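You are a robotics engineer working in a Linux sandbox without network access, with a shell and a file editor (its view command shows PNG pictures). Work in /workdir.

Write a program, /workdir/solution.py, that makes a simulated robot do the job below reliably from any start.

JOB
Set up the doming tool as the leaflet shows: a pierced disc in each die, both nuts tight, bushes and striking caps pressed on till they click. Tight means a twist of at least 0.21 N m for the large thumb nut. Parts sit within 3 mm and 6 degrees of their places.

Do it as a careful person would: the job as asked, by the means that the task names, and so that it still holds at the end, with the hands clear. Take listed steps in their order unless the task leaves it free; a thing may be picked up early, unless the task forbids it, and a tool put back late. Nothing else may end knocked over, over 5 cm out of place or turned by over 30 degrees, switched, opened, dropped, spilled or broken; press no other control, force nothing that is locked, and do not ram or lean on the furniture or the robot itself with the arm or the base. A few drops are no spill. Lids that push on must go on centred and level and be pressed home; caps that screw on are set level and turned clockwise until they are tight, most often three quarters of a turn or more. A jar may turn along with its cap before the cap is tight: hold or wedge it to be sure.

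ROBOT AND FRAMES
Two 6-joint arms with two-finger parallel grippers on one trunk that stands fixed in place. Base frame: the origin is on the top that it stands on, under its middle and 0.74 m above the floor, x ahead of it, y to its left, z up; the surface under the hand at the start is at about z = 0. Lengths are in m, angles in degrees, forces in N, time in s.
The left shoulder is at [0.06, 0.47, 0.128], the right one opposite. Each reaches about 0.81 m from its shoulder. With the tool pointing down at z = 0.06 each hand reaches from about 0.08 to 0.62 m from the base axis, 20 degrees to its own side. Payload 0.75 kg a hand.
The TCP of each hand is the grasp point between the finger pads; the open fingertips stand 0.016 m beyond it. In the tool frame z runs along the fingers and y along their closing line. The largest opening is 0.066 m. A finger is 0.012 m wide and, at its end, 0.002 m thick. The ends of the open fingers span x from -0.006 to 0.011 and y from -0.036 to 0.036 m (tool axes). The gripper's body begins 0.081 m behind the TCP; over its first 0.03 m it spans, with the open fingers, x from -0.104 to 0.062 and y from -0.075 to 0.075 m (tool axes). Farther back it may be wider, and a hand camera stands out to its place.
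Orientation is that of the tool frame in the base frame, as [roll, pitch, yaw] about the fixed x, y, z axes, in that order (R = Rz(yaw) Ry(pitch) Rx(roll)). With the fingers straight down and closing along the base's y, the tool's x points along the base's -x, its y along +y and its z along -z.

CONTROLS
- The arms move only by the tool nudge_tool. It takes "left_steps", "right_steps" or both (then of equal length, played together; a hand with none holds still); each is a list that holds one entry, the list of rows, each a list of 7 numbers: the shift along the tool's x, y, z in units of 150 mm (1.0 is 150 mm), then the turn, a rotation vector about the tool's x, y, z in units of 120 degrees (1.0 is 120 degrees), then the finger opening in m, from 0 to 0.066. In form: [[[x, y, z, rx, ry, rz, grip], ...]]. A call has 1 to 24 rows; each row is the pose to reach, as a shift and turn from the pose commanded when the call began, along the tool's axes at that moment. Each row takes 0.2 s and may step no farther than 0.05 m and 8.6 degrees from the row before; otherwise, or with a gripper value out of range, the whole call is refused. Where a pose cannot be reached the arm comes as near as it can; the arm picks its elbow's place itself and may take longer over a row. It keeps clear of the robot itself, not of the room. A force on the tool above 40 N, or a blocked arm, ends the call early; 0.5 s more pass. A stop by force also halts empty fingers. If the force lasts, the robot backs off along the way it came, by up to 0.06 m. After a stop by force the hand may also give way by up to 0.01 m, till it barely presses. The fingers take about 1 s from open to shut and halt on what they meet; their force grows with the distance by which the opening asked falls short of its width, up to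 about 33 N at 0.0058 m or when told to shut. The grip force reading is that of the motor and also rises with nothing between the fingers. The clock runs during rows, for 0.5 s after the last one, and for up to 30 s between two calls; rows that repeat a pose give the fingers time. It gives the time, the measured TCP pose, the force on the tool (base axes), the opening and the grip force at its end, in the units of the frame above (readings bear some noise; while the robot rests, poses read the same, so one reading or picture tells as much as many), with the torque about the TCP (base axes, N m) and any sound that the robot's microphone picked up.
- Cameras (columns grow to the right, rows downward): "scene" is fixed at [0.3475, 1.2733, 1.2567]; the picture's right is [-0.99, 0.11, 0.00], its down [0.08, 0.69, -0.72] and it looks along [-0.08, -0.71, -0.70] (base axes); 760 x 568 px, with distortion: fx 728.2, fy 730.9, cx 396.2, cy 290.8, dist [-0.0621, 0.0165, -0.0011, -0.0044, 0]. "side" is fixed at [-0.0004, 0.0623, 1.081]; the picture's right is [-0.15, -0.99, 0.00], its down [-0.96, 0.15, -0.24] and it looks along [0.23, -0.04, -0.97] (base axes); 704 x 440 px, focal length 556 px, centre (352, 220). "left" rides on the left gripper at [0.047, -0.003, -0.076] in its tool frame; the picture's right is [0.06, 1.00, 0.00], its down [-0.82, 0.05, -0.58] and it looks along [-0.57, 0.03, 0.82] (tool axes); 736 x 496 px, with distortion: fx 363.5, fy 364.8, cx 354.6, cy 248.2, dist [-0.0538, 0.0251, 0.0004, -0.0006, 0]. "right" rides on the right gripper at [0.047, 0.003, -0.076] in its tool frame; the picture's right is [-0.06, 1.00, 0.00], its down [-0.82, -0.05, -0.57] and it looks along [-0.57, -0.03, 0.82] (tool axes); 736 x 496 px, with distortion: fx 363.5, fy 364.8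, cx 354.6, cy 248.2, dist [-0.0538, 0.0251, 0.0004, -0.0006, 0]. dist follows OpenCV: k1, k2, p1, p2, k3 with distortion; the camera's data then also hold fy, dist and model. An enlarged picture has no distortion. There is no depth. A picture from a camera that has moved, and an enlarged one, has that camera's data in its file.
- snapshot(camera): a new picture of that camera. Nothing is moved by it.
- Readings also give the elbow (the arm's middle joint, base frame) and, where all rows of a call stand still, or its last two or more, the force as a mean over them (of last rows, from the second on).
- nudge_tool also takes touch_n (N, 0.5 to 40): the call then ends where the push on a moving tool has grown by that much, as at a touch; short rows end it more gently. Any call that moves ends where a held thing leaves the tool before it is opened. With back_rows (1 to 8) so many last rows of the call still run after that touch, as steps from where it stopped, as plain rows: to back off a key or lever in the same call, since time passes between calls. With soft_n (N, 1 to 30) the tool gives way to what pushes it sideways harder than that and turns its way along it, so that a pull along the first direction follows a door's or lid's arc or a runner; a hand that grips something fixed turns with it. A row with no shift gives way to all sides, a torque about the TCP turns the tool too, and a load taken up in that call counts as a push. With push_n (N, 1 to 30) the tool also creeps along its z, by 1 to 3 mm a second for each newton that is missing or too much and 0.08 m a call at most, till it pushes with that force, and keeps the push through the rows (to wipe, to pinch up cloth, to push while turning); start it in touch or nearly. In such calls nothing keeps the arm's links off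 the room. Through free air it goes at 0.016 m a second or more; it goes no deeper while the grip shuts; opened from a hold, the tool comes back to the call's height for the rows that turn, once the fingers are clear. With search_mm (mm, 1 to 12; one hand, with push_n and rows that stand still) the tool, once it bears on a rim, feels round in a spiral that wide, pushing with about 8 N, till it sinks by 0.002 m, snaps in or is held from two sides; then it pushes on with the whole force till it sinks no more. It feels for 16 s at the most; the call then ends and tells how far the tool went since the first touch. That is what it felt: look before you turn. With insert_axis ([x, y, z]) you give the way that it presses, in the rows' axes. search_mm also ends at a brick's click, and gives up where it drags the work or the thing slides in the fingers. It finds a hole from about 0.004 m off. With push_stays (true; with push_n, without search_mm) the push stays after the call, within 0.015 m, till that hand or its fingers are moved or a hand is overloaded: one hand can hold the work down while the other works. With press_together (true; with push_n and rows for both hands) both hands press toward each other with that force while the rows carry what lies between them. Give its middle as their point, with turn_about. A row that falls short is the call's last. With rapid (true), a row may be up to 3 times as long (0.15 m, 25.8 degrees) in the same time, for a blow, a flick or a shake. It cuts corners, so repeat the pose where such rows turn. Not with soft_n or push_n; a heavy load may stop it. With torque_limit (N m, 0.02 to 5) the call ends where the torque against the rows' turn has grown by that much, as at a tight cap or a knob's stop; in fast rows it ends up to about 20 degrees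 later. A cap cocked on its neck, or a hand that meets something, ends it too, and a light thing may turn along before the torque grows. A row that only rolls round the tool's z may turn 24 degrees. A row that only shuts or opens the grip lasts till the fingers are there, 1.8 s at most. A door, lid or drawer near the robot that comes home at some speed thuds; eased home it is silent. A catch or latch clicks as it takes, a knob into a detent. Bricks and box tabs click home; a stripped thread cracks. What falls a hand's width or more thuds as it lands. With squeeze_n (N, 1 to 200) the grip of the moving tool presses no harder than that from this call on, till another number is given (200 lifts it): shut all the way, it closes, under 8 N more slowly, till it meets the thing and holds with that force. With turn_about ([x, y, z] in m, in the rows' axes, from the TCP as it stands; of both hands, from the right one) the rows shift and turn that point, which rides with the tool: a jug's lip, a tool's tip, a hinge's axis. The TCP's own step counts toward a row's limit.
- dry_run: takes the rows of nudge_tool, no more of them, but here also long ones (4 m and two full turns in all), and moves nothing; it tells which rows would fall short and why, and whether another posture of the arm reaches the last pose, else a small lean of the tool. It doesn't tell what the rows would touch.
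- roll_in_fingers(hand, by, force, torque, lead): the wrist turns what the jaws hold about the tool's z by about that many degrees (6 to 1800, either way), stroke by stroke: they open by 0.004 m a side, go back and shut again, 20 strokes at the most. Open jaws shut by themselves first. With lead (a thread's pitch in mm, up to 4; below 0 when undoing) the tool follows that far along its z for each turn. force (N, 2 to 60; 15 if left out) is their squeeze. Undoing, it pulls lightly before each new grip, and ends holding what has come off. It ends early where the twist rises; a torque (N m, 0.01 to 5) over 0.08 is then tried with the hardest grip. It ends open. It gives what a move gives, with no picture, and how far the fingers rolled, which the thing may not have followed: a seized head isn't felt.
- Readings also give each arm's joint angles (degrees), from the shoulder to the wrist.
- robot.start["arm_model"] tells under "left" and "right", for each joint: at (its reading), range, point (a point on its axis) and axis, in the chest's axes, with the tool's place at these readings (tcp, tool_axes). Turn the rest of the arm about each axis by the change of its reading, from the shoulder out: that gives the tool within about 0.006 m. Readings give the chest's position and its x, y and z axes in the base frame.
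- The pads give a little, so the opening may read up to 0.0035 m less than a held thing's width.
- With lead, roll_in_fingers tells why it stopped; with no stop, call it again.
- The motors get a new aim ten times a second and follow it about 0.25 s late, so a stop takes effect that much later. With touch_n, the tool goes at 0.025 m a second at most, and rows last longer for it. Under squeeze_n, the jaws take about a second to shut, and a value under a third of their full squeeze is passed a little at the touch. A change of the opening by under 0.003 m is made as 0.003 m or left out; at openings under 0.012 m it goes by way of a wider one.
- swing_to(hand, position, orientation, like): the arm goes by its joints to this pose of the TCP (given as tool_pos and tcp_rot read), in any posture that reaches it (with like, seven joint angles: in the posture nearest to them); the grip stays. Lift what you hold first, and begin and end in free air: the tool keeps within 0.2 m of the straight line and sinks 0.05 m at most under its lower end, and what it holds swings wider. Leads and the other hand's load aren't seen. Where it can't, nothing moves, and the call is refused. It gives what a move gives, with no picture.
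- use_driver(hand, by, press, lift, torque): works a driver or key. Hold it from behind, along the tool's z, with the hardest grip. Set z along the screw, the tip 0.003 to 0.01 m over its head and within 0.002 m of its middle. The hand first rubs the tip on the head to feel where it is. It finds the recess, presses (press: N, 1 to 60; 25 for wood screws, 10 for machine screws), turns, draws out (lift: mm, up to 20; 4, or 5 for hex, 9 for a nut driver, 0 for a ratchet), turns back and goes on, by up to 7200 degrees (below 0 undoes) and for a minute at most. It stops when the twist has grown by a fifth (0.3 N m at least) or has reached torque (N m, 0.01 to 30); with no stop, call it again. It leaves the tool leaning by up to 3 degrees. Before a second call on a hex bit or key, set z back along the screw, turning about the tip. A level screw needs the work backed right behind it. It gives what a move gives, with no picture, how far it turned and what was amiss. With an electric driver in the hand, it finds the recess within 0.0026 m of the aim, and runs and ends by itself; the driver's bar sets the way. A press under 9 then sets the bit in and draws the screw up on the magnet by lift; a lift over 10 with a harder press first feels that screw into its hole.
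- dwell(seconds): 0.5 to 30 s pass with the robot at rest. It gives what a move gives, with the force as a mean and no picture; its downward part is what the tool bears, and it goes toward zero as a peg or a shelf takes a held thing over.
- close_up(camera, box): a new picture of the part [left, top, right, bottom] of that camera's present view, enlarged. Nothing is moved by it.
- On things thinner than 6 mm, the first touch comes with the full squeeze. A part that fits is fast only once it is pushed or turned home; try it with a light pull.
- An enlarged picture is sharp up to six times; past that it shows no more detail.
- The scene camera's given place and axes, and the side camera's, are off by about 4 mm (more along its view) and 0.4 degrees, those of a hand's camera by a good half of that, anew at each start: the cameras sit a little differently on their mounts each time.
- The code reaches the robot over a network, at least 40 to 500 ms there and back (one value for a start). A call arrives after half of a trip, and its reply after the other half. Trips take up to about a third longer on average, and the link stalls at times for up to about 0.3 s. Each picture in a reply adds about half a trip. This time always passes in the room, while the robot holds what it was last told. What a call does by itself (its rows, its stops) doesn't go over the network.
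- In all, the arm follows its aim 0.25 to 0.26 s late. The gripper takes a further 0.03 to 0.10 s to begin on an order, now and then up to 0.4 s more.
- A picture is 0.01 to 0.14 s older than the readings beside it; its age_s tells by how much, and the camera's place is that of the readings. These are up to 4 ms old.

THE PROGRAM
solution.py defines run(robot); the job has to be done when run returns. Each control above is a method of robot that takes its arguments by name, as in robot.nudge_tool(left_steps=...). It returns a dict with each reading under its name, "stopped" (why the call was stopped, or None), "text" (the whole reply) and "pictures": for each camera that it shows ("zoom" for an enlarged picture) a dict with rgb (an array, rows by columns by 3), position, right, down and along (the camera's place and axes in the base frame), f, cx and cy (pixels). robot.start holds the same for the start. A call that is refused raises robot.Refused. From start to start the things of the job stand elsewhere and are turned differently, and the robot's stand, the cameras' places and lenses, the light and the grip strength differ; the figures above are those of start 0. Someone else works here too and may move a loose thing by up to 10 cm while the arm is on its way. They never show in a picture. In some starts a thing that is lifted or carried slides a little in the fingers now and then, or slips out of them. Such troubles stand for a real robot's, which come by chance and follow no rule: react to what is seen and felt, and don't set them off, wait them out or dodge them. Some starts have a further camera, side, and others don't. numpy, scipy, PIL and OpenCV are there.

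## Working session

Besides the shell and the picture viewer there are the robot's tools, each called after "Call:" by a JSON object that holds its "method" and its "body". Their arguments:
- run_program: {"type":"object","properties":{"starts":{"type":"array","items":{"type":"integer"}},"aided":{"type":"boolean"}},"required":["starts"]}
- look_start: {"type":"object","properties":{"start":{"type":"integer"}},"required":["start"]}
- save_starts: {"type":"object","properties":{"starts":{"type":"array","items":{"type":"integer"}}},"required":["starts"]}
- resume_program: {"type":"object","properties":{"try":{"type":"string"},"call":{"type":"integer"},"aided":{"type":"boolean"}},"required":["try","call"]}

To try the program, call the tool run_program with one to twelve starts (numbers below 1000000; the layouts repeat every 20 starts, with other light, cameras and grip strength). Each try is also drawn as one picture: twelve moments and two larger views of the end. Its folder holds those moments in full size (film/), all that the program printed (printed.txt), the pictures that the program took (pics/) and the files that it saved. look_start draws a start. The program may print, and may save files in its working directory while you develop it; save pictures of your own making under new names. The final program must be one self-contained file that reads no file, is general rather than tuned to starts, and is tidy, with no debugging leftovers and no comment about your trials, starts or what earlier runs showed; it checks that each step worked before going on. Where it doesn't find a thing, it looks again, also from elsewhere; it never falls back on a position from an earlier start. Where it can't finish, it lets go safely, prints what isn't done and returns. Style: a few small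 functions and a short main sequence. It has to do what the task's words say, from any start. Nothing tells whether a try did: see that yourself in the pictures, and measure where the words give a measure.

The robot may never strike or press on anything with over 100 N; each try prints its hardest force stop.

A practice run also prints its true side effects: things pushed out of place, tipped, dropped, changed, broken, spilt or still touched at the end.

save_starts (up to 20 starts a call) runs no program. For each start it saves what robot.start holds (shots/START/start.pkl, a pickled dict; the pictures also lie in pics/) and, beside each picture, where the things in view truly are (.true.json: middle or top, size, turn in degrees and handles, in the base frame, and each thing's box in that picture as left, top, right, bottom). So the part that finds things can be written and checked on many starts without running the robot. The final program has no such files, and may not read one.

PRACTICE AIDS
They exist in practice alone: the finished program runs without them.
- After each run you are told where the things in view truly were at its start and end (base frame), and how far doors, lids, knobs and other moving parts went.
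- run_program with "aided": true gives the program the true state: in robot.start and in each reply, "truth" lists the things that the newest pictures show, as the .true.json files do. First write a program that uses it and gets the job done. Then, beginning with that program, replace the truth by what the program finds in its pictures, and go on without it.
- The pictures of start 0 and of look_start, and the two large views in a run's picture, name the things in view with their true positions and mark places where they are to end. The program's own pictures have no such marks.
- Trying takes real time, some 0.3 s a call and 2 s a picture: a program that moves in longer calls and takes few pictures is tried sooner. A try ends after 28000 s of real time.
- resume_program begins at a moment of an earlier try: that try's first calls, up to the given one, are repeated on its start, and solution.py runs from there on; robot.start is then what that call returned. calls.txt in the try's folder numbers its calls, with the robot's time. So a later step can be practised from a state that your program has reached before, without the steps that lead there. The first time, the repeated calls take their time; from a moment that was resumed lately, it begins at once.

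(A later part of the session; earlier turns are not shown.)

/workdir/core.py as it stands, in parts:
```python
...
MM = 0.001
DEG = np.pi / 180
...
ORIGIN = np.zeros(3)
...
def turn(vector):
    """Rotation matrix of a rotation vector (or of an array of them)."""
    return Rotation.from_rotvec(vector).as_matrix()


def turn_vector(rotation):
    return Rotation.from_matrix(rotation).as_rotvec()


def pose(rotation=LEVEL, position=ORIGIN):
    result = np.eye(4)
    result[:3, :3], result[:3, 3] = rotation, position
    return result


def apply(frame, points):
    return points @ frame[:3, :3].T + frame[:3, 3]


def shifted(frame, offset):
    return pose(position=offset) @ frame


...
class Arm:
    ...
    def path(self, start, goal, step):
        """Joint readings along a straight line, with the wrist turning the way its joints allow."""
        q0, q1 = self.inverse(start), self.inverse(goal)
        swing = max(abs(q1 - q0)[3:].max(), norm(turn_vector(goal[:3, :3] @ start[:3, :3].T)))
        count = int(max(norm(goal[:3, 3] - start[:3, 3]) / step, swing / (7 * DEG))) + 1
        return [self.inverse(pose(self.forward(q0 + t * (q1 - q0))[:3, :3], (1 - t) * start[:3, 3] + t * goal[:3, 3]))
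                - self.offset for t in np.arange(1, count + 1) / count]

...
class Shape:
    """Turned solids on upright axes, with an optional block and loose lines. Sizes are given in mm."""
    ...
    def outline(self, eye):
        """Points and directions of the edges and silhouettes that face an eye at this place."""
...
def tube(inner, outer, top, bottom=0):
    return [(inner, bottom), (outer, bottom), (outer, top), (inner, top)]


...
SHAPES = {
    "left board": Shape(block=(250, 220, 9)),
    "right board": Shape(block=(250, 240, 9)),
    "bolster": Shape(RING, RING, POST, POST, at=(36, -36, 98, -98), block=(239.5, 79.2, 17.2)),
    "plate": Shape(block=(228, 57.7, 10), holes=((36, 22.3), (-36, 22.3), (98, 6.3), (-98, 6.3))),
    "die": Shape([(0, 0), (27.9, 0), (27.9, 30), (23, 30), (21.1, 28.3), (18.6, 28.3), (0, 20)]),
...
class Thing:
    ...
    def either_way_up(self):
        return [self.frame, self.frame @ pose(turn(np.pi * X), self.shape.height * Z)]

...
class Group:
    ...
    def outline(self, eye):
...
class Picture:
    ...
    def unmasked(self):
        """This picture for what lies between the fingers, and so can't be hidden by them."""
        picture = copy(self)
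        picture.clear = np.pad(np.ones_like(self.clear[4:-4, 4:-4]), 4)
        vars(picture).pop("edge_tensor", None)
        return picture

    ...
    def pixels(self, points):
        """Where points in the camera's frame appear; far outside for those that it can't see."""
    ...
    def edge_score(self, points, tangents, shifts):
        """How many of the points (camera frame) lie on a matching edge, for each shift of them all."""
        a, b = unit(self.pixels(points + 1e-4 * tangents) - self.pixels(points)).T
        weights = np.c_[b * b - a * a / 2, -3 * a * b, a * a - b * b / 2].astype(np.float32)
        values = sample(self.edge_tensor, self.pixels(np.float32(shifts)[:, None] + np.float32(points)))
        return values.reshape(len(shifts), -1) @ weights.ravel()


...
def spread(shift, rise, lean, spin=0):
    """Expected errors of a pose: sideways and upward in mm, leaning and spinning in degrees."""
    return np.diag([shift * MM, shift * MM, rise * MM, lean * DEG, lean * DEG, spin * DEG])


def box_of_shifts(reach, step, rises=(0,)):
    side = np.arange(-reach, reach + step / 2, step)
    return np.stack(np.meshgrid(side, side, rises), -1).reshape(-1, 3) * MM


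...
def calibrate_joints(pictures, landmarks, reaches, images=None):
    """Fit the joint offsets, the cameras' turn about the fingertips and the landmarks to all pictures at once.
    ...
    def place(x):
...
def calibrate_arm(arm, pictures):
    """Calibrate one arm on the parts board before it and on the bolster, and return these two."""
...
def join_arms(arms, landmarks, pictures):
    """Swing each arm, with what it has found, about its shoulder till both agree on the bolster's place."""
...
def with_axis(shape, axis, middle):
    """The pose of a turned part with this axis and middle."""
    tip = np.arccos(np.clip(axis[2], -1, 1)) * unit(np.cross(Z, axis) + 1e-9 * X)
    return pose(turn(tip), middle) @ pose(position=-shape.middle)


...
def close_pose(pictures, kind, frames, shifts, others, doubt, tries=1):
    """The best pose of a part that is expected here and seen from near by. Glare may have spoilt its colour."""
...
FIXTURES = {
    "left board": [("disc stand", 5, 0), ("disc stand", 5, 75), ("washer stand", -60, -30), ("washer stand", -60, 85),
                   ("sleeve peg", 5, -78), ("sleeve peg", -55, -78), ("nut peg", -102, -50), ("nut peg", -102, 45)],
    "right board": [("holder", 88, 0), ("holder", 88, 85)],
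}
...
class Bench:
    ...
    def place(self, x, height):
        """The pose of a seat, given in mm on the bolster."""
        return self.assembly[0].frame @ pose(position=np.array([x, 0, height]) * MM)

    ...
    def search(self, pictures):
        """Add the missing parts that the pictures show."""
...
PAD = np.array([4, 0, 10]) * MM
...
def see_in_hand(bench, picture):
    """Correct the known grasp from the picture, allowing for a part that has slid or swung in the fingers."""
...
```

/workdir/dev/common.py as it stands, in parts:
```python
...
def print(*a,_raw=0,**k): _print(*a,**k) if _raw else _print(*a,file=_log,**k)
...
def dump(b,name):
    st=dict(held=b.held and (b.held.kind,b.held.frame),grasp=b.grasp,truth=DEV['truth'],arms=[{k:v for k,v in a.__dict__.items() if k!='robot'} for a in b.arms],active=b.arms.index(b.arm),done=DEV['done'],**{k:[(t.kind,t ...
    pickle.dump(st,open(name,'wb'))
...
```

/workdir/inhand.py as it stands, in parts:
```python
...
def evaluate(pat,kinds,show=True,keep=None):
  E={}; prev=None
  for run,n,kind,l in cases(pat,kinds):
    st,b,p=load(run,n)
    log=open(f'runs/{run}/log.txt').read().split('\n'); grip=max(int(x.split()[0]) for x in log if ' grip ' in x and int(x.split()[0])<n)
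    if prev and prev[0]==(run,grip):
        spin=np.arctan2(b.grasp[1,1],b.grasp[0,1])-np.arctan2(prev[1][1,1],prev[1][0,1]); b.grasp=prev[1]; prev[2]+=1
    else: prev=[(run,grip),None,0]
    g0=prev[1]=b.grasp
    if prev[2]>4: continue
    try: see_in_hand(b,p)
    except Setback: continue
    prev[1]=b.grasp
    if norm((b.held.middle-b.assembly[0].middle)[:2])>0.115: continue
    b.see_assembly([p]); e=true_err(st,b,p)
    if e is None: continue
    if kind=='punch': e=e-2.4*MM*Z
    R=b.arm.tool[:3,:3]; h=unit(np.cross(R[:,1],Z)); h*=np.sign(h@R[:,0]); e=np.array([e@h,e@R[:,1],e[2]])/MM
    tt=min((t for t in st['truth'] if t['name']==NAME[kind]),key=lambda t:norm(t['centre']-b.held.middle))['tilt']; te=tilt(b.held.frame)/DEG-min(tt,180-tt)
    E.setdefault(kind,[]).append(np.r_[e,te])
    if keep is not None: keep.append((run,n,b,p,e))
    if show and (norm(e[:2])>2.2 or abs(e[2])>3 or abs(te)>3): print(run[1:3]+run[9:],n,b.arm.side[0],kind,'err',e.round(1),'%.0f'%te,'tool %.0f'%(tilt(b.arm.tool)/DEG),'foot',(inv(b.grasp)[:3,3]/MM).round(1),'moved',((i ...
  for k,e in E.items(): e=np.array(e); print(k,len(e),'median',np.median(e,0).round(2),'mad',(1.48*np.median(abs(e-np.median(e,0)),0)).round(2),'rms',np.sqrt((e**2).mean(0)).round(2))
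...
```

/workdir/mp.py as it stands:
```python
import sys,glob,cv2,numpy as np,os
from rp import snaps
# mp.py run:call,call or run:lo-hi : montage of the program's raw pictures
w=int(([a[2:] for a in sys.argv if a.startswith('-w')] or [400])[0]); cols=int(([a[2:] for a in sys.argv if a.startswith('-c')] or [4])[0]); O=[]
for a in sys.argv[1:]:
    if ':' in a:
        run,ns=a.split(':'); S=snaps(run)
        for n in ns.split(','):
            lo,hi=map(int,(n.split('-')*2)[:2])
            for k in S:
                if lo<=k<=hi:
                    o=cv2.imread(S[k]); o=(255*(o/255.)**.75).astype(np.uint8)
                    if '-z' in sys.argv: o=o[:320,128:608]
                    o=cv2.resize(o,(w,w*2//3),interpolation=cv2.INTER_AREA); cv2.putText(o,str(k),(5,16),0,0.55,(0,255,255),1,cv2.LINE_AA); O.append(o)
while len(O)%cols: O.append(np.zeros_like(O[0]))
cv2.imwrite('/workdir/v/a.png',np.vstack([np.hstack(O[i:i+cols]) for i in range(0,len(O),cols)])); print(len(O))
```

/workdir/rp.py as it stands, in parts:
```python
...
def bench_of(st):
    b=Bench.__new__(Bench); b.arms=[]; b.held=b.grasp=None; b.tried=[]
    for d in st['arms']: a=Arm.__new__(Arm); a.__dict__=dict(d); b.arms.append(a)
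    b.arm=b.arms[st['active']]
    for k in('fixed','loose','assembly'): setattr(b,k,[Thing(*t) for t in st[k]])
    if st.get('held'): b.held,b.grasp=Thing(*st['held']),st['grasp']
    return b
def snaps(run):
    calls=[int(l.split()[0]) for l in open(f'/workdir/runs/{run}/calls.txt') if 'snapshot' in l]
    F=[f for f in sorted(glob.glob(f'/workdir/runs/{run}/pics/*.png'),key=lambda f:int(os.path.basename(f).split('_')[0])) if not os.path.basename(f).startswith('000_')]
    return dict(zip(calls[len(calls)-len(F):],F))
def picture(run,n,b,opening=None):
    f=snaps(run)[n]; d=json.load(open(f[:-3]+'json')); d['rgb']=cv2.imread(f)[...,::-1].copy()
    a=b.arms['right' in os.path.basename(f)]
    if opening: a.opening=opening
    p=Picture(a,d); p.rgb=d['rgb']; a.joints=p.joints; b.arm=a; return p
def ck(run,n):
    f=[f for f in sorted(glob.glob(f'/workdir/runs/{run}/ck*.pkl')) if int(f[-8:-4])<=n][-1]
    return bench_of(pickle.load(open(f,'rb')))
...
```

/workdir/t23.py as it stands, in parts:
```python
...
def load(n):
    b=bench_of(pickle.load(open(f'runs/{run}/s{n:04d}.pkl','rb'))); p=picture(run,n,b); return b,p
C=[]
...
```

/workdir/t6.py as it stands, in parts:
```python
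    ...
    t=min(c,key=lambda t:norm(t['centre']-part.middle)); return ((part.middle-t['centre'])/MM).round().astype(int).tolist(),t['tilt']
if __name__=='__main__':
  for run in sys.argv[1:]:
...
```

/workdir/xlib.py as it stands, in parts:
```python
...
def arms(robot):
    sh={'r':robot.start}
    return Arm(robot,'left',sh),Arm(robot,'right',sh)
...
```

View /workdir/v/a.png

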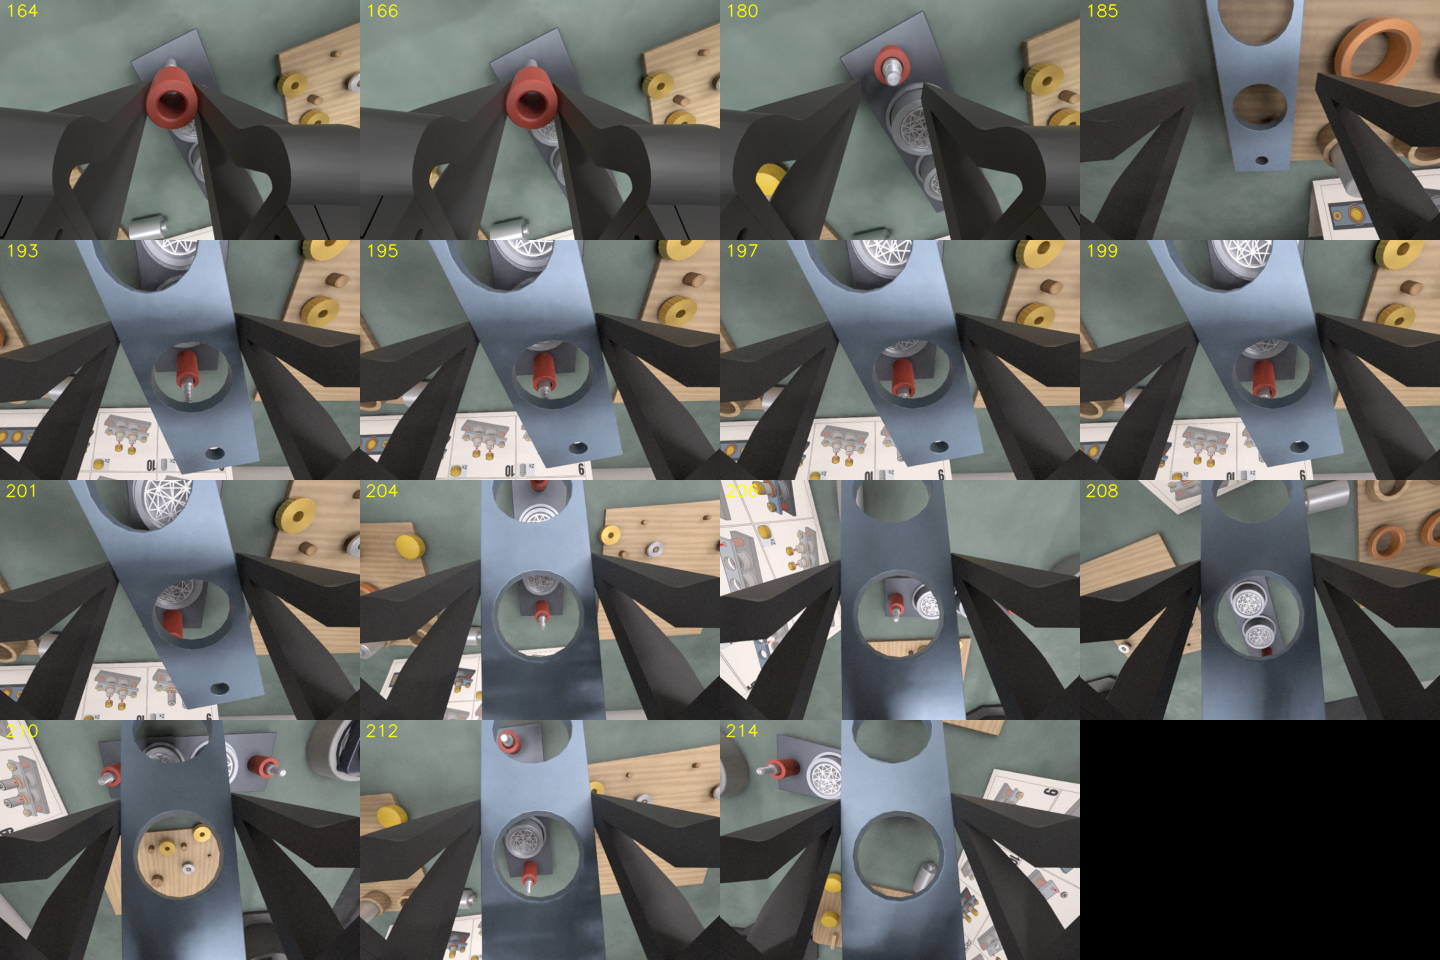

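```bash
cd /workdir && cat > fr.py <<'EOF'
from rp import *
def surveyed(run):
    b=ck('044_start42',40); b.fixed=b.loose=b.assembly=[]
    d0={s:json.load(open(f'/workdir/runs/{run}/pics/000_{s}.json')) for s in('left','right')}
    for a in b.arms: a.offset=np.zeros(6); a.mount=a.given_mount; a.opening=0.0659
    S=sorted(snaps(run))[:14]; P=[picture(run,n,b) for n in S]; found={}
    for arm in b.arms[::-1]: found[arm]=calibrate_arm(arm,[p for p in P if p.arm is arm])
    (left,bolster),(right,_)=L=[found[a] for a in b.arms]
    join_arms(b.arms,L,P); print('fit',calibrate_joints(P,[left,right,bolster],(4,3,2)))
    b.assembly=[bolster]; b.loose=[]
    b.fixed=[left,right]+[Thing(k,bd.frame@pose(position=np.array([x,y,9])*MM)) for bd in(left,right) for k,x,y in FIXTURES[bd.kind]]
    return b,P
def show(items,w=480,cols=3,zoom=False):
    O=[]
    for p,things,label in items:
        o=cv2.resize((255*(p.rgb/255.)**.7).astype(np.uint8),None,fx=2,fy=2,interpolation=cv2.INTER_CUBIC)
        for t in things:
            Q,_=p.outline(t.shape,t.frame,[u for u in things if u is not t])
            if len(Q):
                for u,v in (p.pixels(apply(inv(p.camera)@t.frame,Q))+.5)*2-.5: cv2.circle(o,(int(u*16),int(v*16)),24,(0,255,0),-1,cv2.LINE_AA,4)
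        if zoom: o=o[:640,256:1216]
        o=cv2.resize(o,(w,w*2//3),interpolation=cv2.INTER_AREA); cv2.putText(o,label,(5,16),0,0.5,(255,255,0),1,cv2.LINE_AA); O.append(o)
    while len(O)%cols: O.append(np.zeros_like(O[0]))
    cv2.imwrite('/workdir/v/a.png',np.vstack([np.hstack(O[i:i+cols]) for i in range(0,len(O),cols)])[...,::-1])
EOF
cat > t28.py <<'EOF'
from fr import *
import core; core.note=lambda *a:None
np.set_printoptions(precision=1,suppress=True,linewidth=200)
run='049_start114'; b,P=surveyed(run); b.search(P)
print(b.assembly[0].frame[:3,3]/MM,[(t.kind,(t.middle/MM).round()) for t in b.loose if t.kind=='plate'])
plate=[t for t in b.loose if t.kind=='plate'][0]
for n in (185,193,195,197,199,201,204):
    p=picture(run,n,b,0.066 if n==185 else 0.057); T=b.arm.tool
    print(n,T[:3,3]/MM,'z',T[:3,2].round(2)*100,'y',T[:3,1]*100,'q',b.arm.joints/DEG)
    if n==185: print('plate in tool',(inv(T)@plate.frame)[:3,3]/MM)
EOF
python3 t28.py; grep -n "plate" runs/044_start*/log.txt | grep -E "leg|hand" | cut -c6-170 | head -60
```

```text
fit 0.6974022854965347
[224.1   3.    0.1] [('plate', array([ 270., -405.,   25.]))]
185 [ 272.3 -406.4   78.1] z [  -0.   -0. -100.] y [ 6.1 99.8 -0.1] q [ 14.8 -17.7 138.    5.3  58.9  20.6]
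plate in tool [ 2.3  1.7 58.4]
193 [237.2  -2.1 120.7] z [   3.   -2. -100.] y [-3.6 99.9 -2.3] q [68.1 31.  65.1  3.5 83.6 68.5]
195 [237.4   1.2 115.4] z [   2.   -0. -100.] y [ -2.5 100.   -0.5] q [67.9 31.2 65.7  4.3 81.9 68.8]
197 [232.5   2.9 112.4] z [   0.   -0. -100.] y [ -2.2 100.   -0.2] q [68.2 31.4 66.   5.1 81.7 69.2]
199 [230.6   3.  112.2] z [   0.   -0. -100.] y [ -1.3 100.   -0.5] q [68.4 31.4 66.   5.  81.7 69.9]
201 [213.9  11.8 115.5] z [   0.    1. -100.] y [-4.4 99.9  0.5] q [70.4 31.6 65.1  5.4 82.  70.1]
204 [197.9   5.4 229.9] z [-17.   0. -98.] y [  1.5 100.   -0.2] q [ 68.2  34.4  38.8  15.4 108.9  74.3]
044_start42/log.txt:84:  229  432s r  leg plate [327.8 -448.9 25.6] lean 1 tool 1 pitch 0 cost 0.0 
044_start42/log.txt:87:  242  456s r plate hand [0.3 -0.5 0.1][-0.1 -0.4 0.1] 1.19 1.19 
044_start42/log.txt:89:  244  458s r plate hand [-0.0 -0.1 -0.3][-0.1 -0.0 -0.0] 1.18 1.18 
044_start42/log.txt:92:  257  477s r plate hand [1.0 0.1 0.3][-0.1 0.7 -0.1] 1.03 1.19 
044_start42/log.txt:94:  259  479s r plate hand [-1.0 -0.1 0.2][-0.0 0.3 0.1] 1.20 1.20 
044_start43/log.txt:69:  179  320s r  leg plate [305.5 -501.8 26.4] lean 1 tool 1 pitch 0 cost 0.0 
044_start43/log.txt:72:  192  343s r plate hand [-0.3 -0.1 0.3][0.1 -0.3 0.0] 1.23 1.23 
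044_start43/log.txt:74:  194  345s r plate hand [0.2 -0.1 0.2][0.0 -0.1 -0.0] 1.21 1.21 
044_start44/log.txt:91:  269  492s r  leg plate [345.2 -506.6 25.7] lean 0 tool 0 pitch 0 cost 0.0 
044_start44/log.txt:94:  280  511s r plate hand [0.0 0.3 0.1][0.0 0.1 -0.0] 1.23 1.23 
044_start44/log.txt:96:  282  512s r plate hand [0.2 -0.0 0.4][0.1 -0.0 0.0] 1.18 1.18 
044_start45/log.txt:69:  180  281s r  leg plate [276.1 -315.2 25.8] lean 1 tool 1 pitch 0 cost 0.1 
044_start45/log.txt:72:  193  303s r plate hand [-0.7 -0.0 3.7][0.1 -0.4 -0.1] 0.63 1.21 SLID
044_start45/log.txt:74:  195  304s r plate hand [0.2 0.2 0.0][0.0 -0.1 -0.0] 1.22 1.21 
044_start45/log.txt:77:  206  318s r plate hand [-0.2 -0.3 -0.1][0.1 0.1 0.1] 1.21 1.21 
044_start45/log.txt:79:  208  319s r plate hand [0.1 0.1 -0.3][-0.0 -0.0 -0.1] 1.22 1.22 
044_start46/log.txt:78:  214  366s r  leg plate [317.9 -444.8 25.6] lean 1 tool 1 pitch 0 cost 0.1 
044_start46/log.txt:81:  225  382s r plate hand [-1.5 0.0 -0.1][0.2 -0.2 -0.0] 1.21 1.21 
044_start46/log.txt:83:  227  384s r plate hand [-0.1 -0.0 -0.3][0.1 0.1 -0.0] 1.18 1.18 
044_start47/log.txt:89:  245  398s r  leg plate [351.1 -405.7 26.3] lean 1 tool 1 pitch 0 cost 0.0 
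044_start47/log.txt:92:  258  424s r plate hand [4.4 0.1 2.1][-0.6 1.0 0.8] 0.47 0.78 SLID
044_start47/log.txt:94:  260  426s r plate hand [-4.0 -1.2 3.8][0.1 -1.0 -0.2] 0.84 1.20 SLID
044_start47/log.txt:96:  262  427s r plate hand [-0.0 -0.2 0.2][-0.2 -0.1 -0.2] 1.25 1.25 
044_start48/log.txt:71:  186  343s r  leg plate [349.0 -406.5 25.5] lean 0 tool 0 pitch 0 cost 0.0 
044_start48/log.txt:74:  197  362s r plate hand [-0.3 -0.1 0.4][0.3 -0.1 -0.2] 1.21 1.21 
044_start48/log.txt:76:  199  364s r plate hand [-0.0 0.0 -0.2][0.0 -0.1 -0.0] 1.22 1.22 
044_start49/log.txt:86:  256  530s r  leg plate [277.9 -303.6 27.0] lean 1 tool 1 pitch 0 cost 0.1 
044_start49/log.txt:89:  267  551s r plate hand [0.0 0.0 0.8][-0.1 -0.3 -0.1] 1.22 1.23 
044_start49/log.txt:91:  269  553s r plate hand [0.1 0.1 -0.3][-0.1 -0.1 -0.1] 1.21 1.21 
044_start50/log.txt:85:  250  396s r  leg plate [345.6 -504.5 25.0] lean 0 tool 0 pitch 0 cost 0.0 
044_start50/log.txt:88:  262  414s r plate hand [-1.4 -0.7 -0.1][-0.2 -0.1 0.1] 1.26 1.27 
044_start50/log.txt:90:  264  416s r plate hand [0.1 -0.1 0.1][-0.2 -0.1 -0.0] 1.28 1.28 
044_start51/log.txt:71:  186  327s r  leg plate [341.6 -454.1 25.2] lean 0 tool 0 pitch 0 cost 0.0 
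044_start51/log.txt:74:  197  345s r plate hand [0.2 -0.8 5.0][-0.2 0.0 0.1] 0.37 1.26 SLID
044_start51/log.txt:76:  199  347s r plate hand [-0.0 0.0 -0.4][-0.1 -0.0 -0.1] 1.24 1.25 
044_start53/log.txt:94:  270  450s r  leg plate [344.3 -509.9 24.7] lean 1 tool 1 pitch 0 cost 0.0 
044_start53/log.txt:97:  281  467s r plate hand [-0.8 -0.1 -0.3][-0.1 0.3 -0.5] 1.19 1.19 
044_start53/log.txt:99:  283  468s r plate hand [0.2 -0.3 0.1][-0.0 0.1 0.1] 1.18 1.18 
```

```bash
cd /workdir && cat > t29.py <<'EOF'
from fr import *
import core; core.note=lambda *a:None
np.set_printoptions(precision=1,suppress=True,linewidth=200)
run='049_start114'; b,P=surveyed(run); b.search(P)
plate=[t for t in b.loose if t.kind=='plate'][0]; items=[]
p=picture(run,185,b,0.066); seen=close_pose([p],'plate',[plate.frame],box_of_shifts(7,1),b.things(plate),spread(2,1,1.5,2)); print(seen.score,(inv(b.arm.tool)@seen.frame).round(3)); items.append((p,[seen],'185'))
G=pose(np.diag([-1.,1,-1]),np.array([4,0,14])*MM)
for n in (193,201,204):
    p=picture(run,n,b,0.057).unmasked(); T=b.arm.tool
    frames=[T@pose(turn(s*DEG*Y)@turn(y*DEG*Z),PAD)@shifted(G,-PAD) for s in range(-60,61,4) for y in range(-20,21,4)]
    shifts=np.array([(x,0,z) for x in range(-20,21,2) for z in range(-8,10,2)])*MM@T[:3,:3].T
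    seen=close_pose([p],'plate',frames,shifts,(),spread(3,3,4,4),8)
    g=inv(T)@seen.frame; print(n,round(seen.score,2),g[:3,3]/MM,turn_vector(g[:3,:3]@G[:3,:3].T)/DEG,'ends',apply(seen.frame,np.array([[.114,0,0],[-.114,0,0]])).ravel()/MM)
    items.append((p,[seen]+b.assembly,str(n)))
show(items,600,2)
EOF
python3 t29.py
```

```text
fit 0.6974022854965347
1.3419113493433044 [[ 1.   0.   0.   0. ]
 [ 0.  -1.  -0.   0. ]
 [ 0.   0.  -1.   0.1]
 [ 0.   0.   0.   1. ]]
193 0.76 [ 9.3 -0.5 16.4] [  0.4 -11.8 -12.7] ends [335.6  26.1 129.4 121.2 -32.6  78.9]
201 0.75 [ 8.1 -0.3 19.5] [ -0.6 -11.4 -16.1] ends [311.6  47.  118.8 100.  -24.5  73.1]
204 0.78 [ 7.3  0.6 22.2] [ -2.4 -41.1  -0.2] ends [284.5   3.5 268.2  89.3   8.8 150.4]
```

View /workdir/v/a.png

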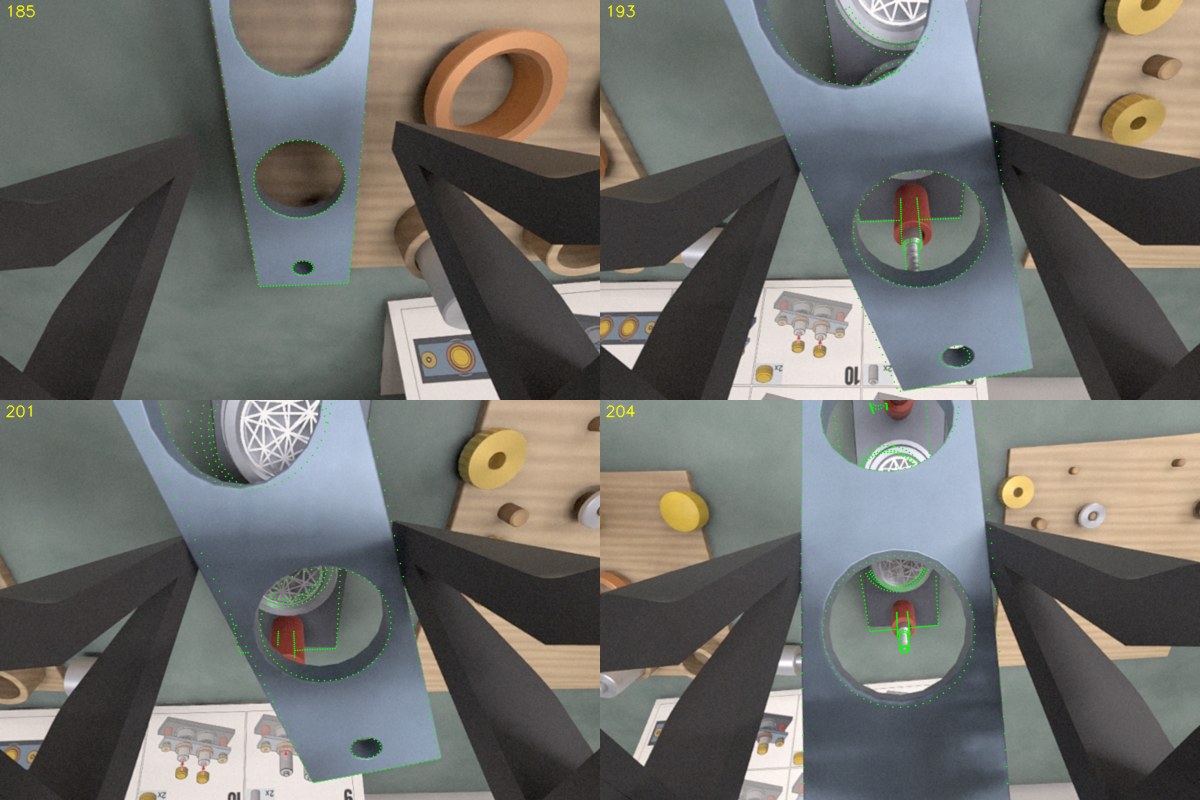

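```bash
cd /workdir && python3 - <<'EOF'
from rp import *
S=snaps('049_start115'); T={int(l.split()[0]):float(l.split()[1]) for l in open('runs/049_start115/calls.txt')}
print(' '.join(f'{n}:{T[n]:.0f}' for n in S if 1150<T[n]<1900))
EOF
```

```text
708:1156 710:1158 718:1167 721:1171 736:1192 747:1208 749:1212 751:1216 753:1220 755:1224 757:1228 761:1236 764:1243 767:1250 780:1274 782:1279 784:1282 786:1286 788:1290 790:1294 796:1309 799:1316 802:1326 810:1338 812:1340 824:1355 827:1363 834:1375 836:1377 846:1388 849:1396 860:1414 863:1418 875:1433 878:1437 881:1444 887:1452 889:1456 891:1459 893:1463 895:1467 897:1471 901:1479 909:1490 911:1492 921:1505 924:1510 927:1516 933:1524 935:1528 937:1532 939:1536 941:1540 943:1543 947:1552 955:1562 957:1564 967:1577 970:1582 973:1588 976:1595 984:1608 986:1609 997:1622 1000:1626 1013:1644 1021:1656 1023:1658 1032:1668 1035:1672 1038:1679 1041:1684 1058:1708 1060:1712 1062:1716 1064:1720 1066:1724 1068:1727 1072:1737 1075:1744 1078:1750 1086:1762 1088:1763 1098:1775 1101:1780 1104:1786 1110:1793 1112:1798 1114:1801 1116:1805 1118:1809 1120:1813 1123:1819 1131:1832 1133:1833 1143:1845 1146:1850 1149:1856 1155:1864 1157:1868 1159:1871 1161:1875 1163:1880 1165:1883 1168:1890
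```

```bash
cd /workdir && ls runs/049_start115/pics/*.png | wc -l; grep -c snapshot runs/049_start115/calls.txt; python3 mp.py 049_start115:955,957,967,976,984,986,997,1000,1013,1021,1023,1032,1035,1038,1041,1072,1075,1078,1086,1088 -c5 -w300 -z
```

```text
352
348
20
```

View /workdir/v/a.png

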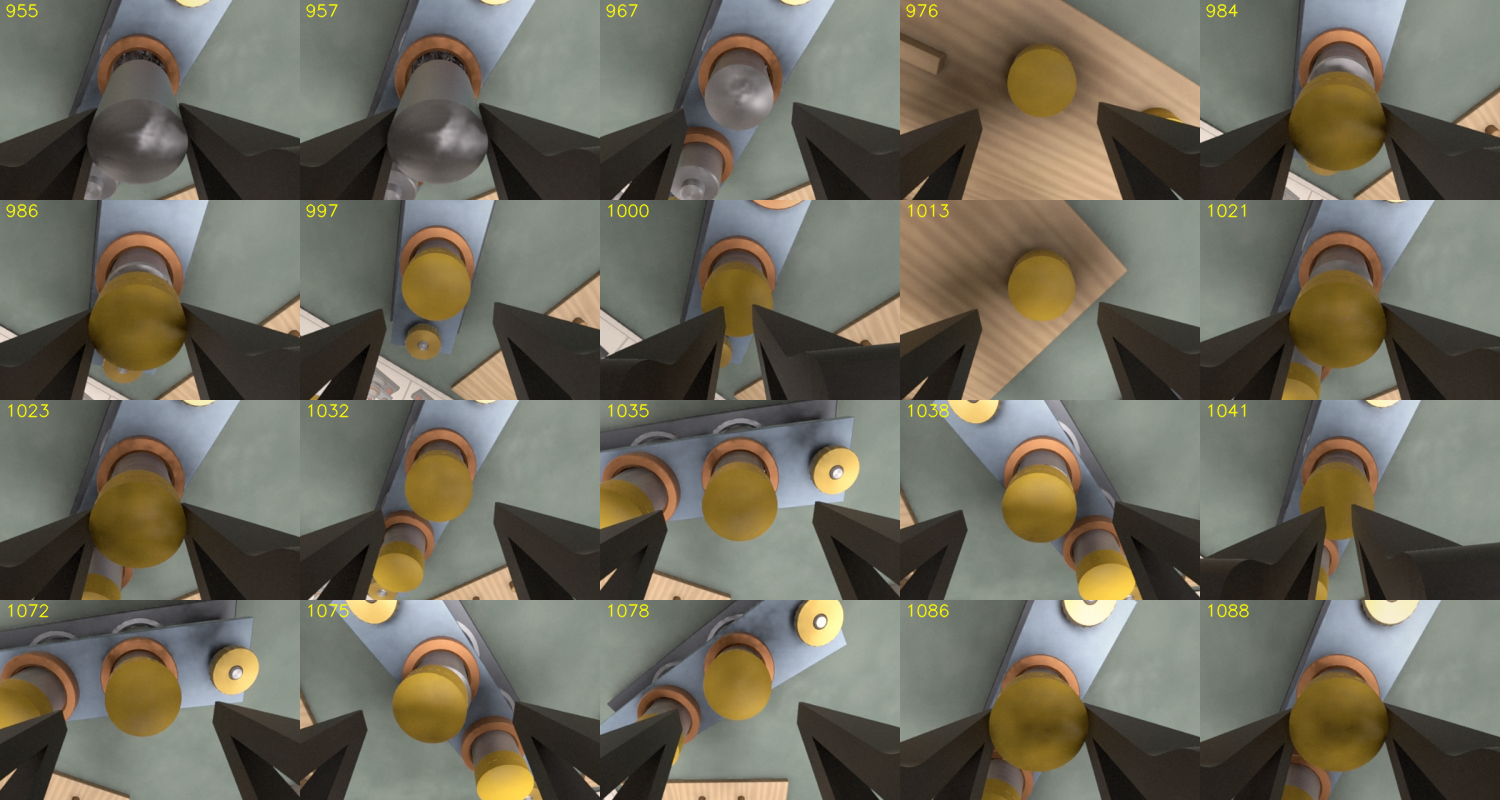

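```bash
cd /workdir && python3 mp.py 049_start115:736,747,749,753,761,767,780,784,788,790,796,799,802,810,824,827,834,846,849,860,863,875,878,901 -c6 -w260
```

```text
24
```

View /workdir/v/a.png

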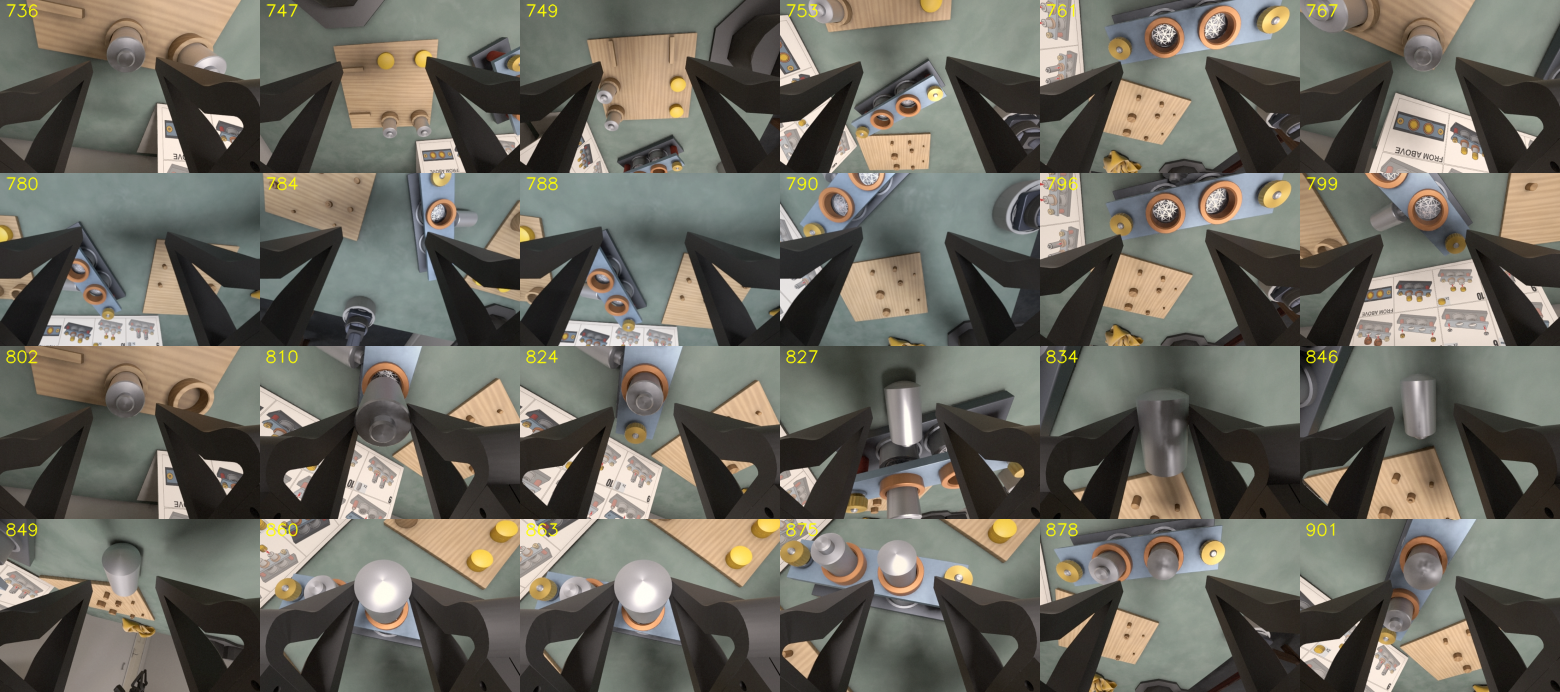

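```bash
cd /workdir && cat > t30.py <<'EOF'
from fr import *
import core,sys; core.note=lambda *a:None
def flipped(p,seen,others):
    shifts=np.arange(-9,10)[:,None]*MM*seen.frame[:3,2]
    return close_pose([p],seen.kind,seen.either_way_up[1:],shifts,others,spread(2,2,1.5))
def events(run):
    for l in open(f'runs/{run}/log.txt'):
        w=l.split()
        if len(w)>4 and w[0].isdigit() and w[4] in('check','hand') and w[3] in('punch','die','nut','bush','cap'): yield int(w[0]),w[3],w[4]
def state(run,n): return bench_of(pickle.load(open(f'runs/{run}/s{n:04d}.pkl','rb')))
if __name__=='__main__':
  R=[]
  for run in sorted(glob.glob('runs/04[3-68]_*'))[int(sys.argv[1])::2]:
    run=os.path.basename(run); S=sorted(snaps(run)); last=None
    for n,kind,what in events(run):
        if n not in S or not os.path.exists(f'runs/{run}/s{n:04d}.pkl'): continue
        b=state(run,n); p=picture(run,n,b)
        if what=='hand':
            if last==(kind,what) : continue
            try: see_in_hand(b,p)
            except Setback: continue
            p=p.unmasked(); others=(); seen=close_pose([p],kind,[b.held.frame],ORIGIN[None],(),spread(.5,.5,.5))
        else:
            prev=state(run,S[S.index(n)-1]); gone=[t for t in prev.loose if t.kind==kind and not any(np.allclose(t.middle,u.middle) for u in b.loose)]
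            if not gone: last=(kind,what); continue
            others=b.things(); seen=close_pose([p],kind,[gone[0].frame],box_of_shifts(7,1),others,spread(2,1,1.5,2))
        last=(kind,what); f=flipped(p,seen,others)
        R.append((run,n,kind,what,round(np.arccos(np.clip(seen.frame[2,2],-1,1))/DEG),seen.score,f.score,seen.evidence,f.evidence))
  pickle.dump(R,open(f'v/flip{sys.argv[1]}.pkl','wb'))
EOF
export OMP_NUM_THREADS=1; (timeout 560 python3 t30.py 0 &  timeout 560 python3 t30.py 1; wait); python3 - <<'EOF'
import pickle,numpy as np
R=sum((pickle.load(open(f'/workdir/v/flip{i}.pkl','rb')) for i in(0,1)),[])
for kind in('punch','die','nut','bush','cap'):
  for what in('check','hand'):
    for lying in(0,1):
      r=[x for x in R if x[2]==kind and x[3]==what and (x[4]>45)==lying and x[5]>.75]
      if r:
        d=np.array([x[6]-x[5] for x in r]); print(kind,what,'lying' if lying else 'up',len(r),'score',np.percentile([x[5] for x in r],[0,10,50]).round(2),'flip-nom',np.percentile(d,[0,10,50,90,100]).round(2),[(x[0][1:3]+'_'+x[0][9:],x[1],round(float(x[6]-x[5]),2)) for x in r if x[6]>x[5]+.03][:6])
EOF
```

```text
punch check up 47 score [1.33 1.39 1.47] flip-nom [-0.27  0.01  0.08  0.12  0.15] [('43_35', 656, 0.09), ('43_39', 681, 0.11), ('43_39', 706, 0.05), ('43_58', 643, 0.11), ('43_58', 667, 0.09), ('44_42', 708, 0.1)]
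punch check lying 11 score [1.19 1.31 1.4 ] flip-nom [-0.12 -0.    0.06  0.12  0.18] [('43_20', 666, 0.1), ('44_44', 700, 0.18), ('46_60', 726, 0.09), ('44_47', 696, 0.06), ('46_67', 820, 0.07), ('48_87', 990, 0.12)]
punch hand up 57 score [0.98 1.16 1.27] flip-nom [-0.04  0.04  0.12  0.21  0.4 ] [('43_20', 649, 0.21), ('43_20', 673, 0.22), ('43_35', 633, 0.08), ('43_35', 664, 0.12), ('43_39', 689, 0.08), ('43_39', 714, 0.07)]
punch hand lying 5 score [1.22 1.24 1.28] flip-nom [-0.14 -0.13 -0.02  0.11  0.18] [('46_67', 889, 0.18)]
die check up 42 score [1.01 1.1  1.18] flip-nom [-0.02  0.18  0.29  0.38  0.41] [('43_20', 59, 0.32), ('43_35', 62, 0.25), ('43_39', 62, 0.28), ('43_58', 60, 0.25), ('44_42', 75, 0.3), ('44_42', 97, 0.29)]
die hand up 68 score [0.75 0.85 0.99] flip-nom [-0.23  0.05  0.22  0.37  0.5 ] [('43_20', 47, 0.2), ('43_20', 67, 0.04), ('43_35', 70, 0.3), ('43_39', 47, 0.42), ('43_39', 70, 0.07), ('43_58', 46, 0.12)]
nut check up 60 score [0.83 1.05 1.11] flip-nom [-0.45 -0.42 -0.3  -0.23 -0.17] []
nut hand up 67 score [0.8  0.86 0.99] flip-nom [-0.49 -0.39 -0.23 -0.14  0.07] [('46_76', 564, 0.07)]
nut hand lying 2 score [0.89 0.9  0.94] flip-nom [-0.21 -0.19 -0.13 -0.07 -0.06] []
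bush check up 60 score [1.18 1.23 1.28] flip-nom [-0.57 -0.54 -0.49 -0.43 -0.34] []
bush hand up 58 score [1.15 1.17 1.21] flip-nom [-0.56 -0.42 -0.36 -0.3  -0.21] []
bush hand lying 1 score [0.83 0.83 0.83] flip-nom [-0.25 -0.25 -0.25 -0.25 -0.25] []
cap check up 56 score [1.07 1.12 1.19] flip-nom [-0.06 -0.01  0.    0.05  0.09] [('43_20', 727, 0.06), ('43_39', 757, 0.09), ('43_58', 728, 0.04), ('44_46', 745, 0.05), ('44_50', 719, 0.08), ('45_62', 887, 0.07)]
cap hand up 59 score [1.02 1.09 1.14] flip-nom [-0.02 -0.01  0.    0.02  0.08] [('45_65', 916, 0.08), ('46_61', 941, 0.05)]
```

```bash
cd /workdir && python3 - <<'EOF'
import pickle,numpy as np
R=sum((pickle.load(open(f'/workdir/v/flip{i}.pkl','rb')) for i in(0,1)),[])
for kind in('punch','die','nut','bush','cap'):
  for what in('check','hand'):
    for lying in(0,1):
      r=[x for x in R if x[2]==kind and x[3]==what and (x[4]>45)==lying and x[5]>.75]
      if r:
        d=np.array([x[8]/x[7] for x in r]); print(kind,what,'lying' if lying else 'up',len(r),'flip/nom evidence',np.percentile(d,[0,10,50,90,100]).round(2),[(x[0][1:3]+'_'+x[0][9:],x[1],round(float(x[8]/x[7]),2)) for x in r if x[8]>x[7]*1.1][:5])
EOF
cat > t31.py <<'EOF'
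from fr import *
import core,sys; core.note=lambda *a:None
from t30 import state
SPIGOT=Shape(tube(0,1,1)); 
def spigot(p,part,others):
    pts,tan=p.outline(part.shape,part.frame,others); on=(pts[:,2]>61.5*MM)&(norm(pts[:,:2],axis=1)<9*MM)
    if on.sum()<8: return -1,on.sum()
    seen=inv(p.camera)@part.frame
    return p.edge_score(apply(seen,pts[on]),tan[on]@seen[:3,:3].T,box_of_shifts(1.5,.5)).max()/on.sum(),on.sum()
if __name__=='__main__':
  R=sum((pickle.load(open(f'/workdir/v/flip{i}.pkl','rb')) for i in(0,1)),[]); out={}
  for run,n,kind,what,lean,*_ in R:
    if kind!='punch': continue
    b=state(run,n); p=picture(run,n,b); S=sorted(snaps(run))
    if what=='hand': see_in_hand(b,p); p=p.unmasked(); seen=b.held; others=()
    else:
        prev=state(run,S[S.index(n)-1]); gone=[t for t in prev.loose if t.kind==kind and not any(np.allclose(t.middle,u.middle) for u in b.loose)]
        others=b.things(); seen=close_pose([p],kind,[gone[0].frame],box_of_shifts(7,1),others,spread(2,1,1.5,2))
        if seen.score<.75: continue
    s,c=spigot(p,seen,others); out.setdefault((what,lean>45),[]).append((round(float(s),2),int(c),run[1:3]+'_'+run[9:],n))
  for k,v in out.items(): v.sort(); print(k,len(v),v[:7],'median',v[len(v)//2][:2])
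EOF
python3 t31.py
```

```text
punch check up 47 flip/nom evidence [0.41 0.63 0.68 0.75 0.8 ] []
punch check lying 11 flip/nom evidence [0.69 0.7  0.76 1.   1.  ] []
punch hand up 57 flip/nom evidence [0.63 0.72 0.81 0.9  1.33] [('44_49', 676, 1.33), ('44_53', 761, 1.27)]
punch hand lying 5 flip/nom evidence [0.95 0.95 0.97 1.04 1.05] []
die check up 42 flip/nom evidence [0.34 0.44 0.58 0.66 0.79] []
die hand up 68 flip/nom evidence [-4.49  0.34  0.58  0.86  1.3 ] [('44_46', 46, 0.22), ('48_92', 113, -0.86), ('44_49', 47, -4.39), ('44_49', 70, 1.3), ('44_53', 95, -4.49)]
nut check up 60 flip/nom evidence [0.23 0.45 0.65 0.85 0.94] []
nut hand up 67 flip/nom evidence [-1.37  0.07  0.61  1.    2.08] [('46_76', 564, 2.08)]
nut hand lying 2 flip/nom evidence [0.6  0.61 0.65 0.7  0.71] []
bush check up 60 flip/nom evidence [0.21 0.25 0.3  0.37 0.44] []
bush hand up 58 flip/nom evidence [0.2  0.34 0.42 0.52 0.66] []
bush hand lying 1 flip/nom evidence [-0.08 -0.08 -0.08 -0.08 -0.08] []
cap check up 56 flip/nom evidence [0.84 0.98 1.01 1.06 1.16] [('43_39', 757, 1.16), ('44_50', 719, 1.13), ('46_60', 793, 1.1)]
cap hand up 59 flip/nom evidence [0.91 0.98 1.   1.04 1.18] [('45_65', 916, 1.18), ('46_61', 941, 1.1)]
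('check', False) 47 [(0.38, 63, '43_21', 626), (0.39, 63, '43_58', 643), (0.4, 63, '45_62', 807), (0.41, 63, '43_21', 650), (0.42, 63, '44_47', 667), (0.43, 63, '43_38', 604), (0.43, 63, '44_42', 708)] median (0.48, 63)
('hand', False) 57 [(0.42, 63, '43_20', 673), (0.47, 63, '46_74', 851), (0.49, 63, '44_47', 675), (0.5, 63, '44_49', 704), (0.5, 63, '46_60', 737), (0.5, 63, '48_87', 971), (0.51, 60, '43_20', 649)] median (0.56, 63)
('check', True) 11 [(-1.0, 0, '44_48', 626), (-1.0, 0, '45_68', 842), (0.52, 56, '44_51', 639), (0.56, 64, '43_20', 666), (0.6, 64, '46_60', 726), (0.64, 63, '46_67', 820), (0.66, 63, '44_47', 696)] median (0.64, 63)
('hand', True) 5 [(-1.0, 0, '44_44', 708), (-1.0, 0, '44_48', 634), (-1.0, 0, '46_64', 893), (-1.0, 0, '48_87', 1031), (0.59, 55, '46_67', 889)] median (-1.0, 0)
```

```bash
cd /workdir && cat > t32.py <<'EOF'
from fr import *
import core; core.note=lambda *a:None
from t31 import spigot
np.set_printoptions(precision=2,suppress=True,linewidth=200)
run='049_start115'; b,P=surveyed(run); items=[]; sh=SHAPES['punch']
for n,op in ((860,.034),(863,.034),(909,.034),(955,.034),(875,.046),(878,.066),(881,.066),(901,.05),(967,.046),(849,.05),(846,.046),(827,.05)):
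    p=picture(run,n,b,op); T=b.arm.tool
    if op<.04:
        p=p.unmasked(); frames=[pose(position=apply(T,PAD)-48*MM*Z)]; shifts=box_of_shifts(10,1,range(-8,9,2))
    elif n>870:
        x=min((36,-36),key=lambda x:norm(b.place(x,0)[:2,3]-[.289,-.107])); frames=[b.place(x,46.4)]; shifts=box_of_shifts(5,1,range(-2,6,1))
    else:
        m=apply(T,np.array([0,0,.055]))*[1,1,0]+.018*Z
        frames=[with_axis(sh,np.array([np.cos(a),np.sin(a),0]),m) for a in np.arange(0,360,6)*DEG]; shifts=box_of_shifts(36,2)
    seen=close_pose([p],'punch',frames,shifts,(),spread(2,2,3),6)
    f=close_pose([p],'punch',seen.either_way_up[1:],np.arange(-9,10)[:,None]*MM*seen.frame[:3,2],(),spread(2,2,1.5))
    print(n,round(seen.score,2),seen.frame[:3,2],'spigot',np.array(spigot(p,seen,())),'flipped',np.array(spigot(p,f,())),round(f.evidence/seen.evidence,2)); items.append((p,[seen],str(n)))
show(items,330,4,True)
EOF
python3 t32.py
```

```text
fit 0.7523185481564246
860 0.84 [-0.02 -0.03  1.  ] spigot [ 0.03 63.  ] flipped [-1  0] 2.17
863 0.6 [0.03 0.01 1.  ] spigot [ 0.25 62.  ] flipped [-1  0] 39.62
909 1.11 [ 0. -0.  1.] spigot [ 0.09 63.  ] flipped [-1  0] 1.15
955 1.05 [-0.01 -0.01  1.  ] spigot [ 0.1 63. ] flipped [-1  0] 1.36
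875 0.97 [ 0. -0.  1.] spigot [-0.01 64.  ] flipped [-1  0] 1.41
878 1.02 [-0.01  0.01  1.  ] spigot [ 0.06 64.  ] flipped [-1  0] 1.3
881 1.04 [ 0. -0.  1.] spigot [-0. 64.] flipped [-1  0] 1.31
901 1.1 [0. 0. 1.] spigot [ 0.08 64.  ] flipped [-1  0] 1.23
967 1.03 [0. 0. 1.] spigot [ 0.09 64.  ] flipped [-1  0] 1.31
849 1.44 [0.31 0.95 0.  ] spigot [-1  0] flipped [ 0.09 64.  ] 0.83
846 1.35 [0.31 0.95 0.01] spigot [ 0.92 17.  ] flipped [ 0.25 49.  ] 0.68
827 0.7 [-0.31  0.95 -0.02] spigot [-1  0] flipped [ 0.15 57.  ] -0.56
```

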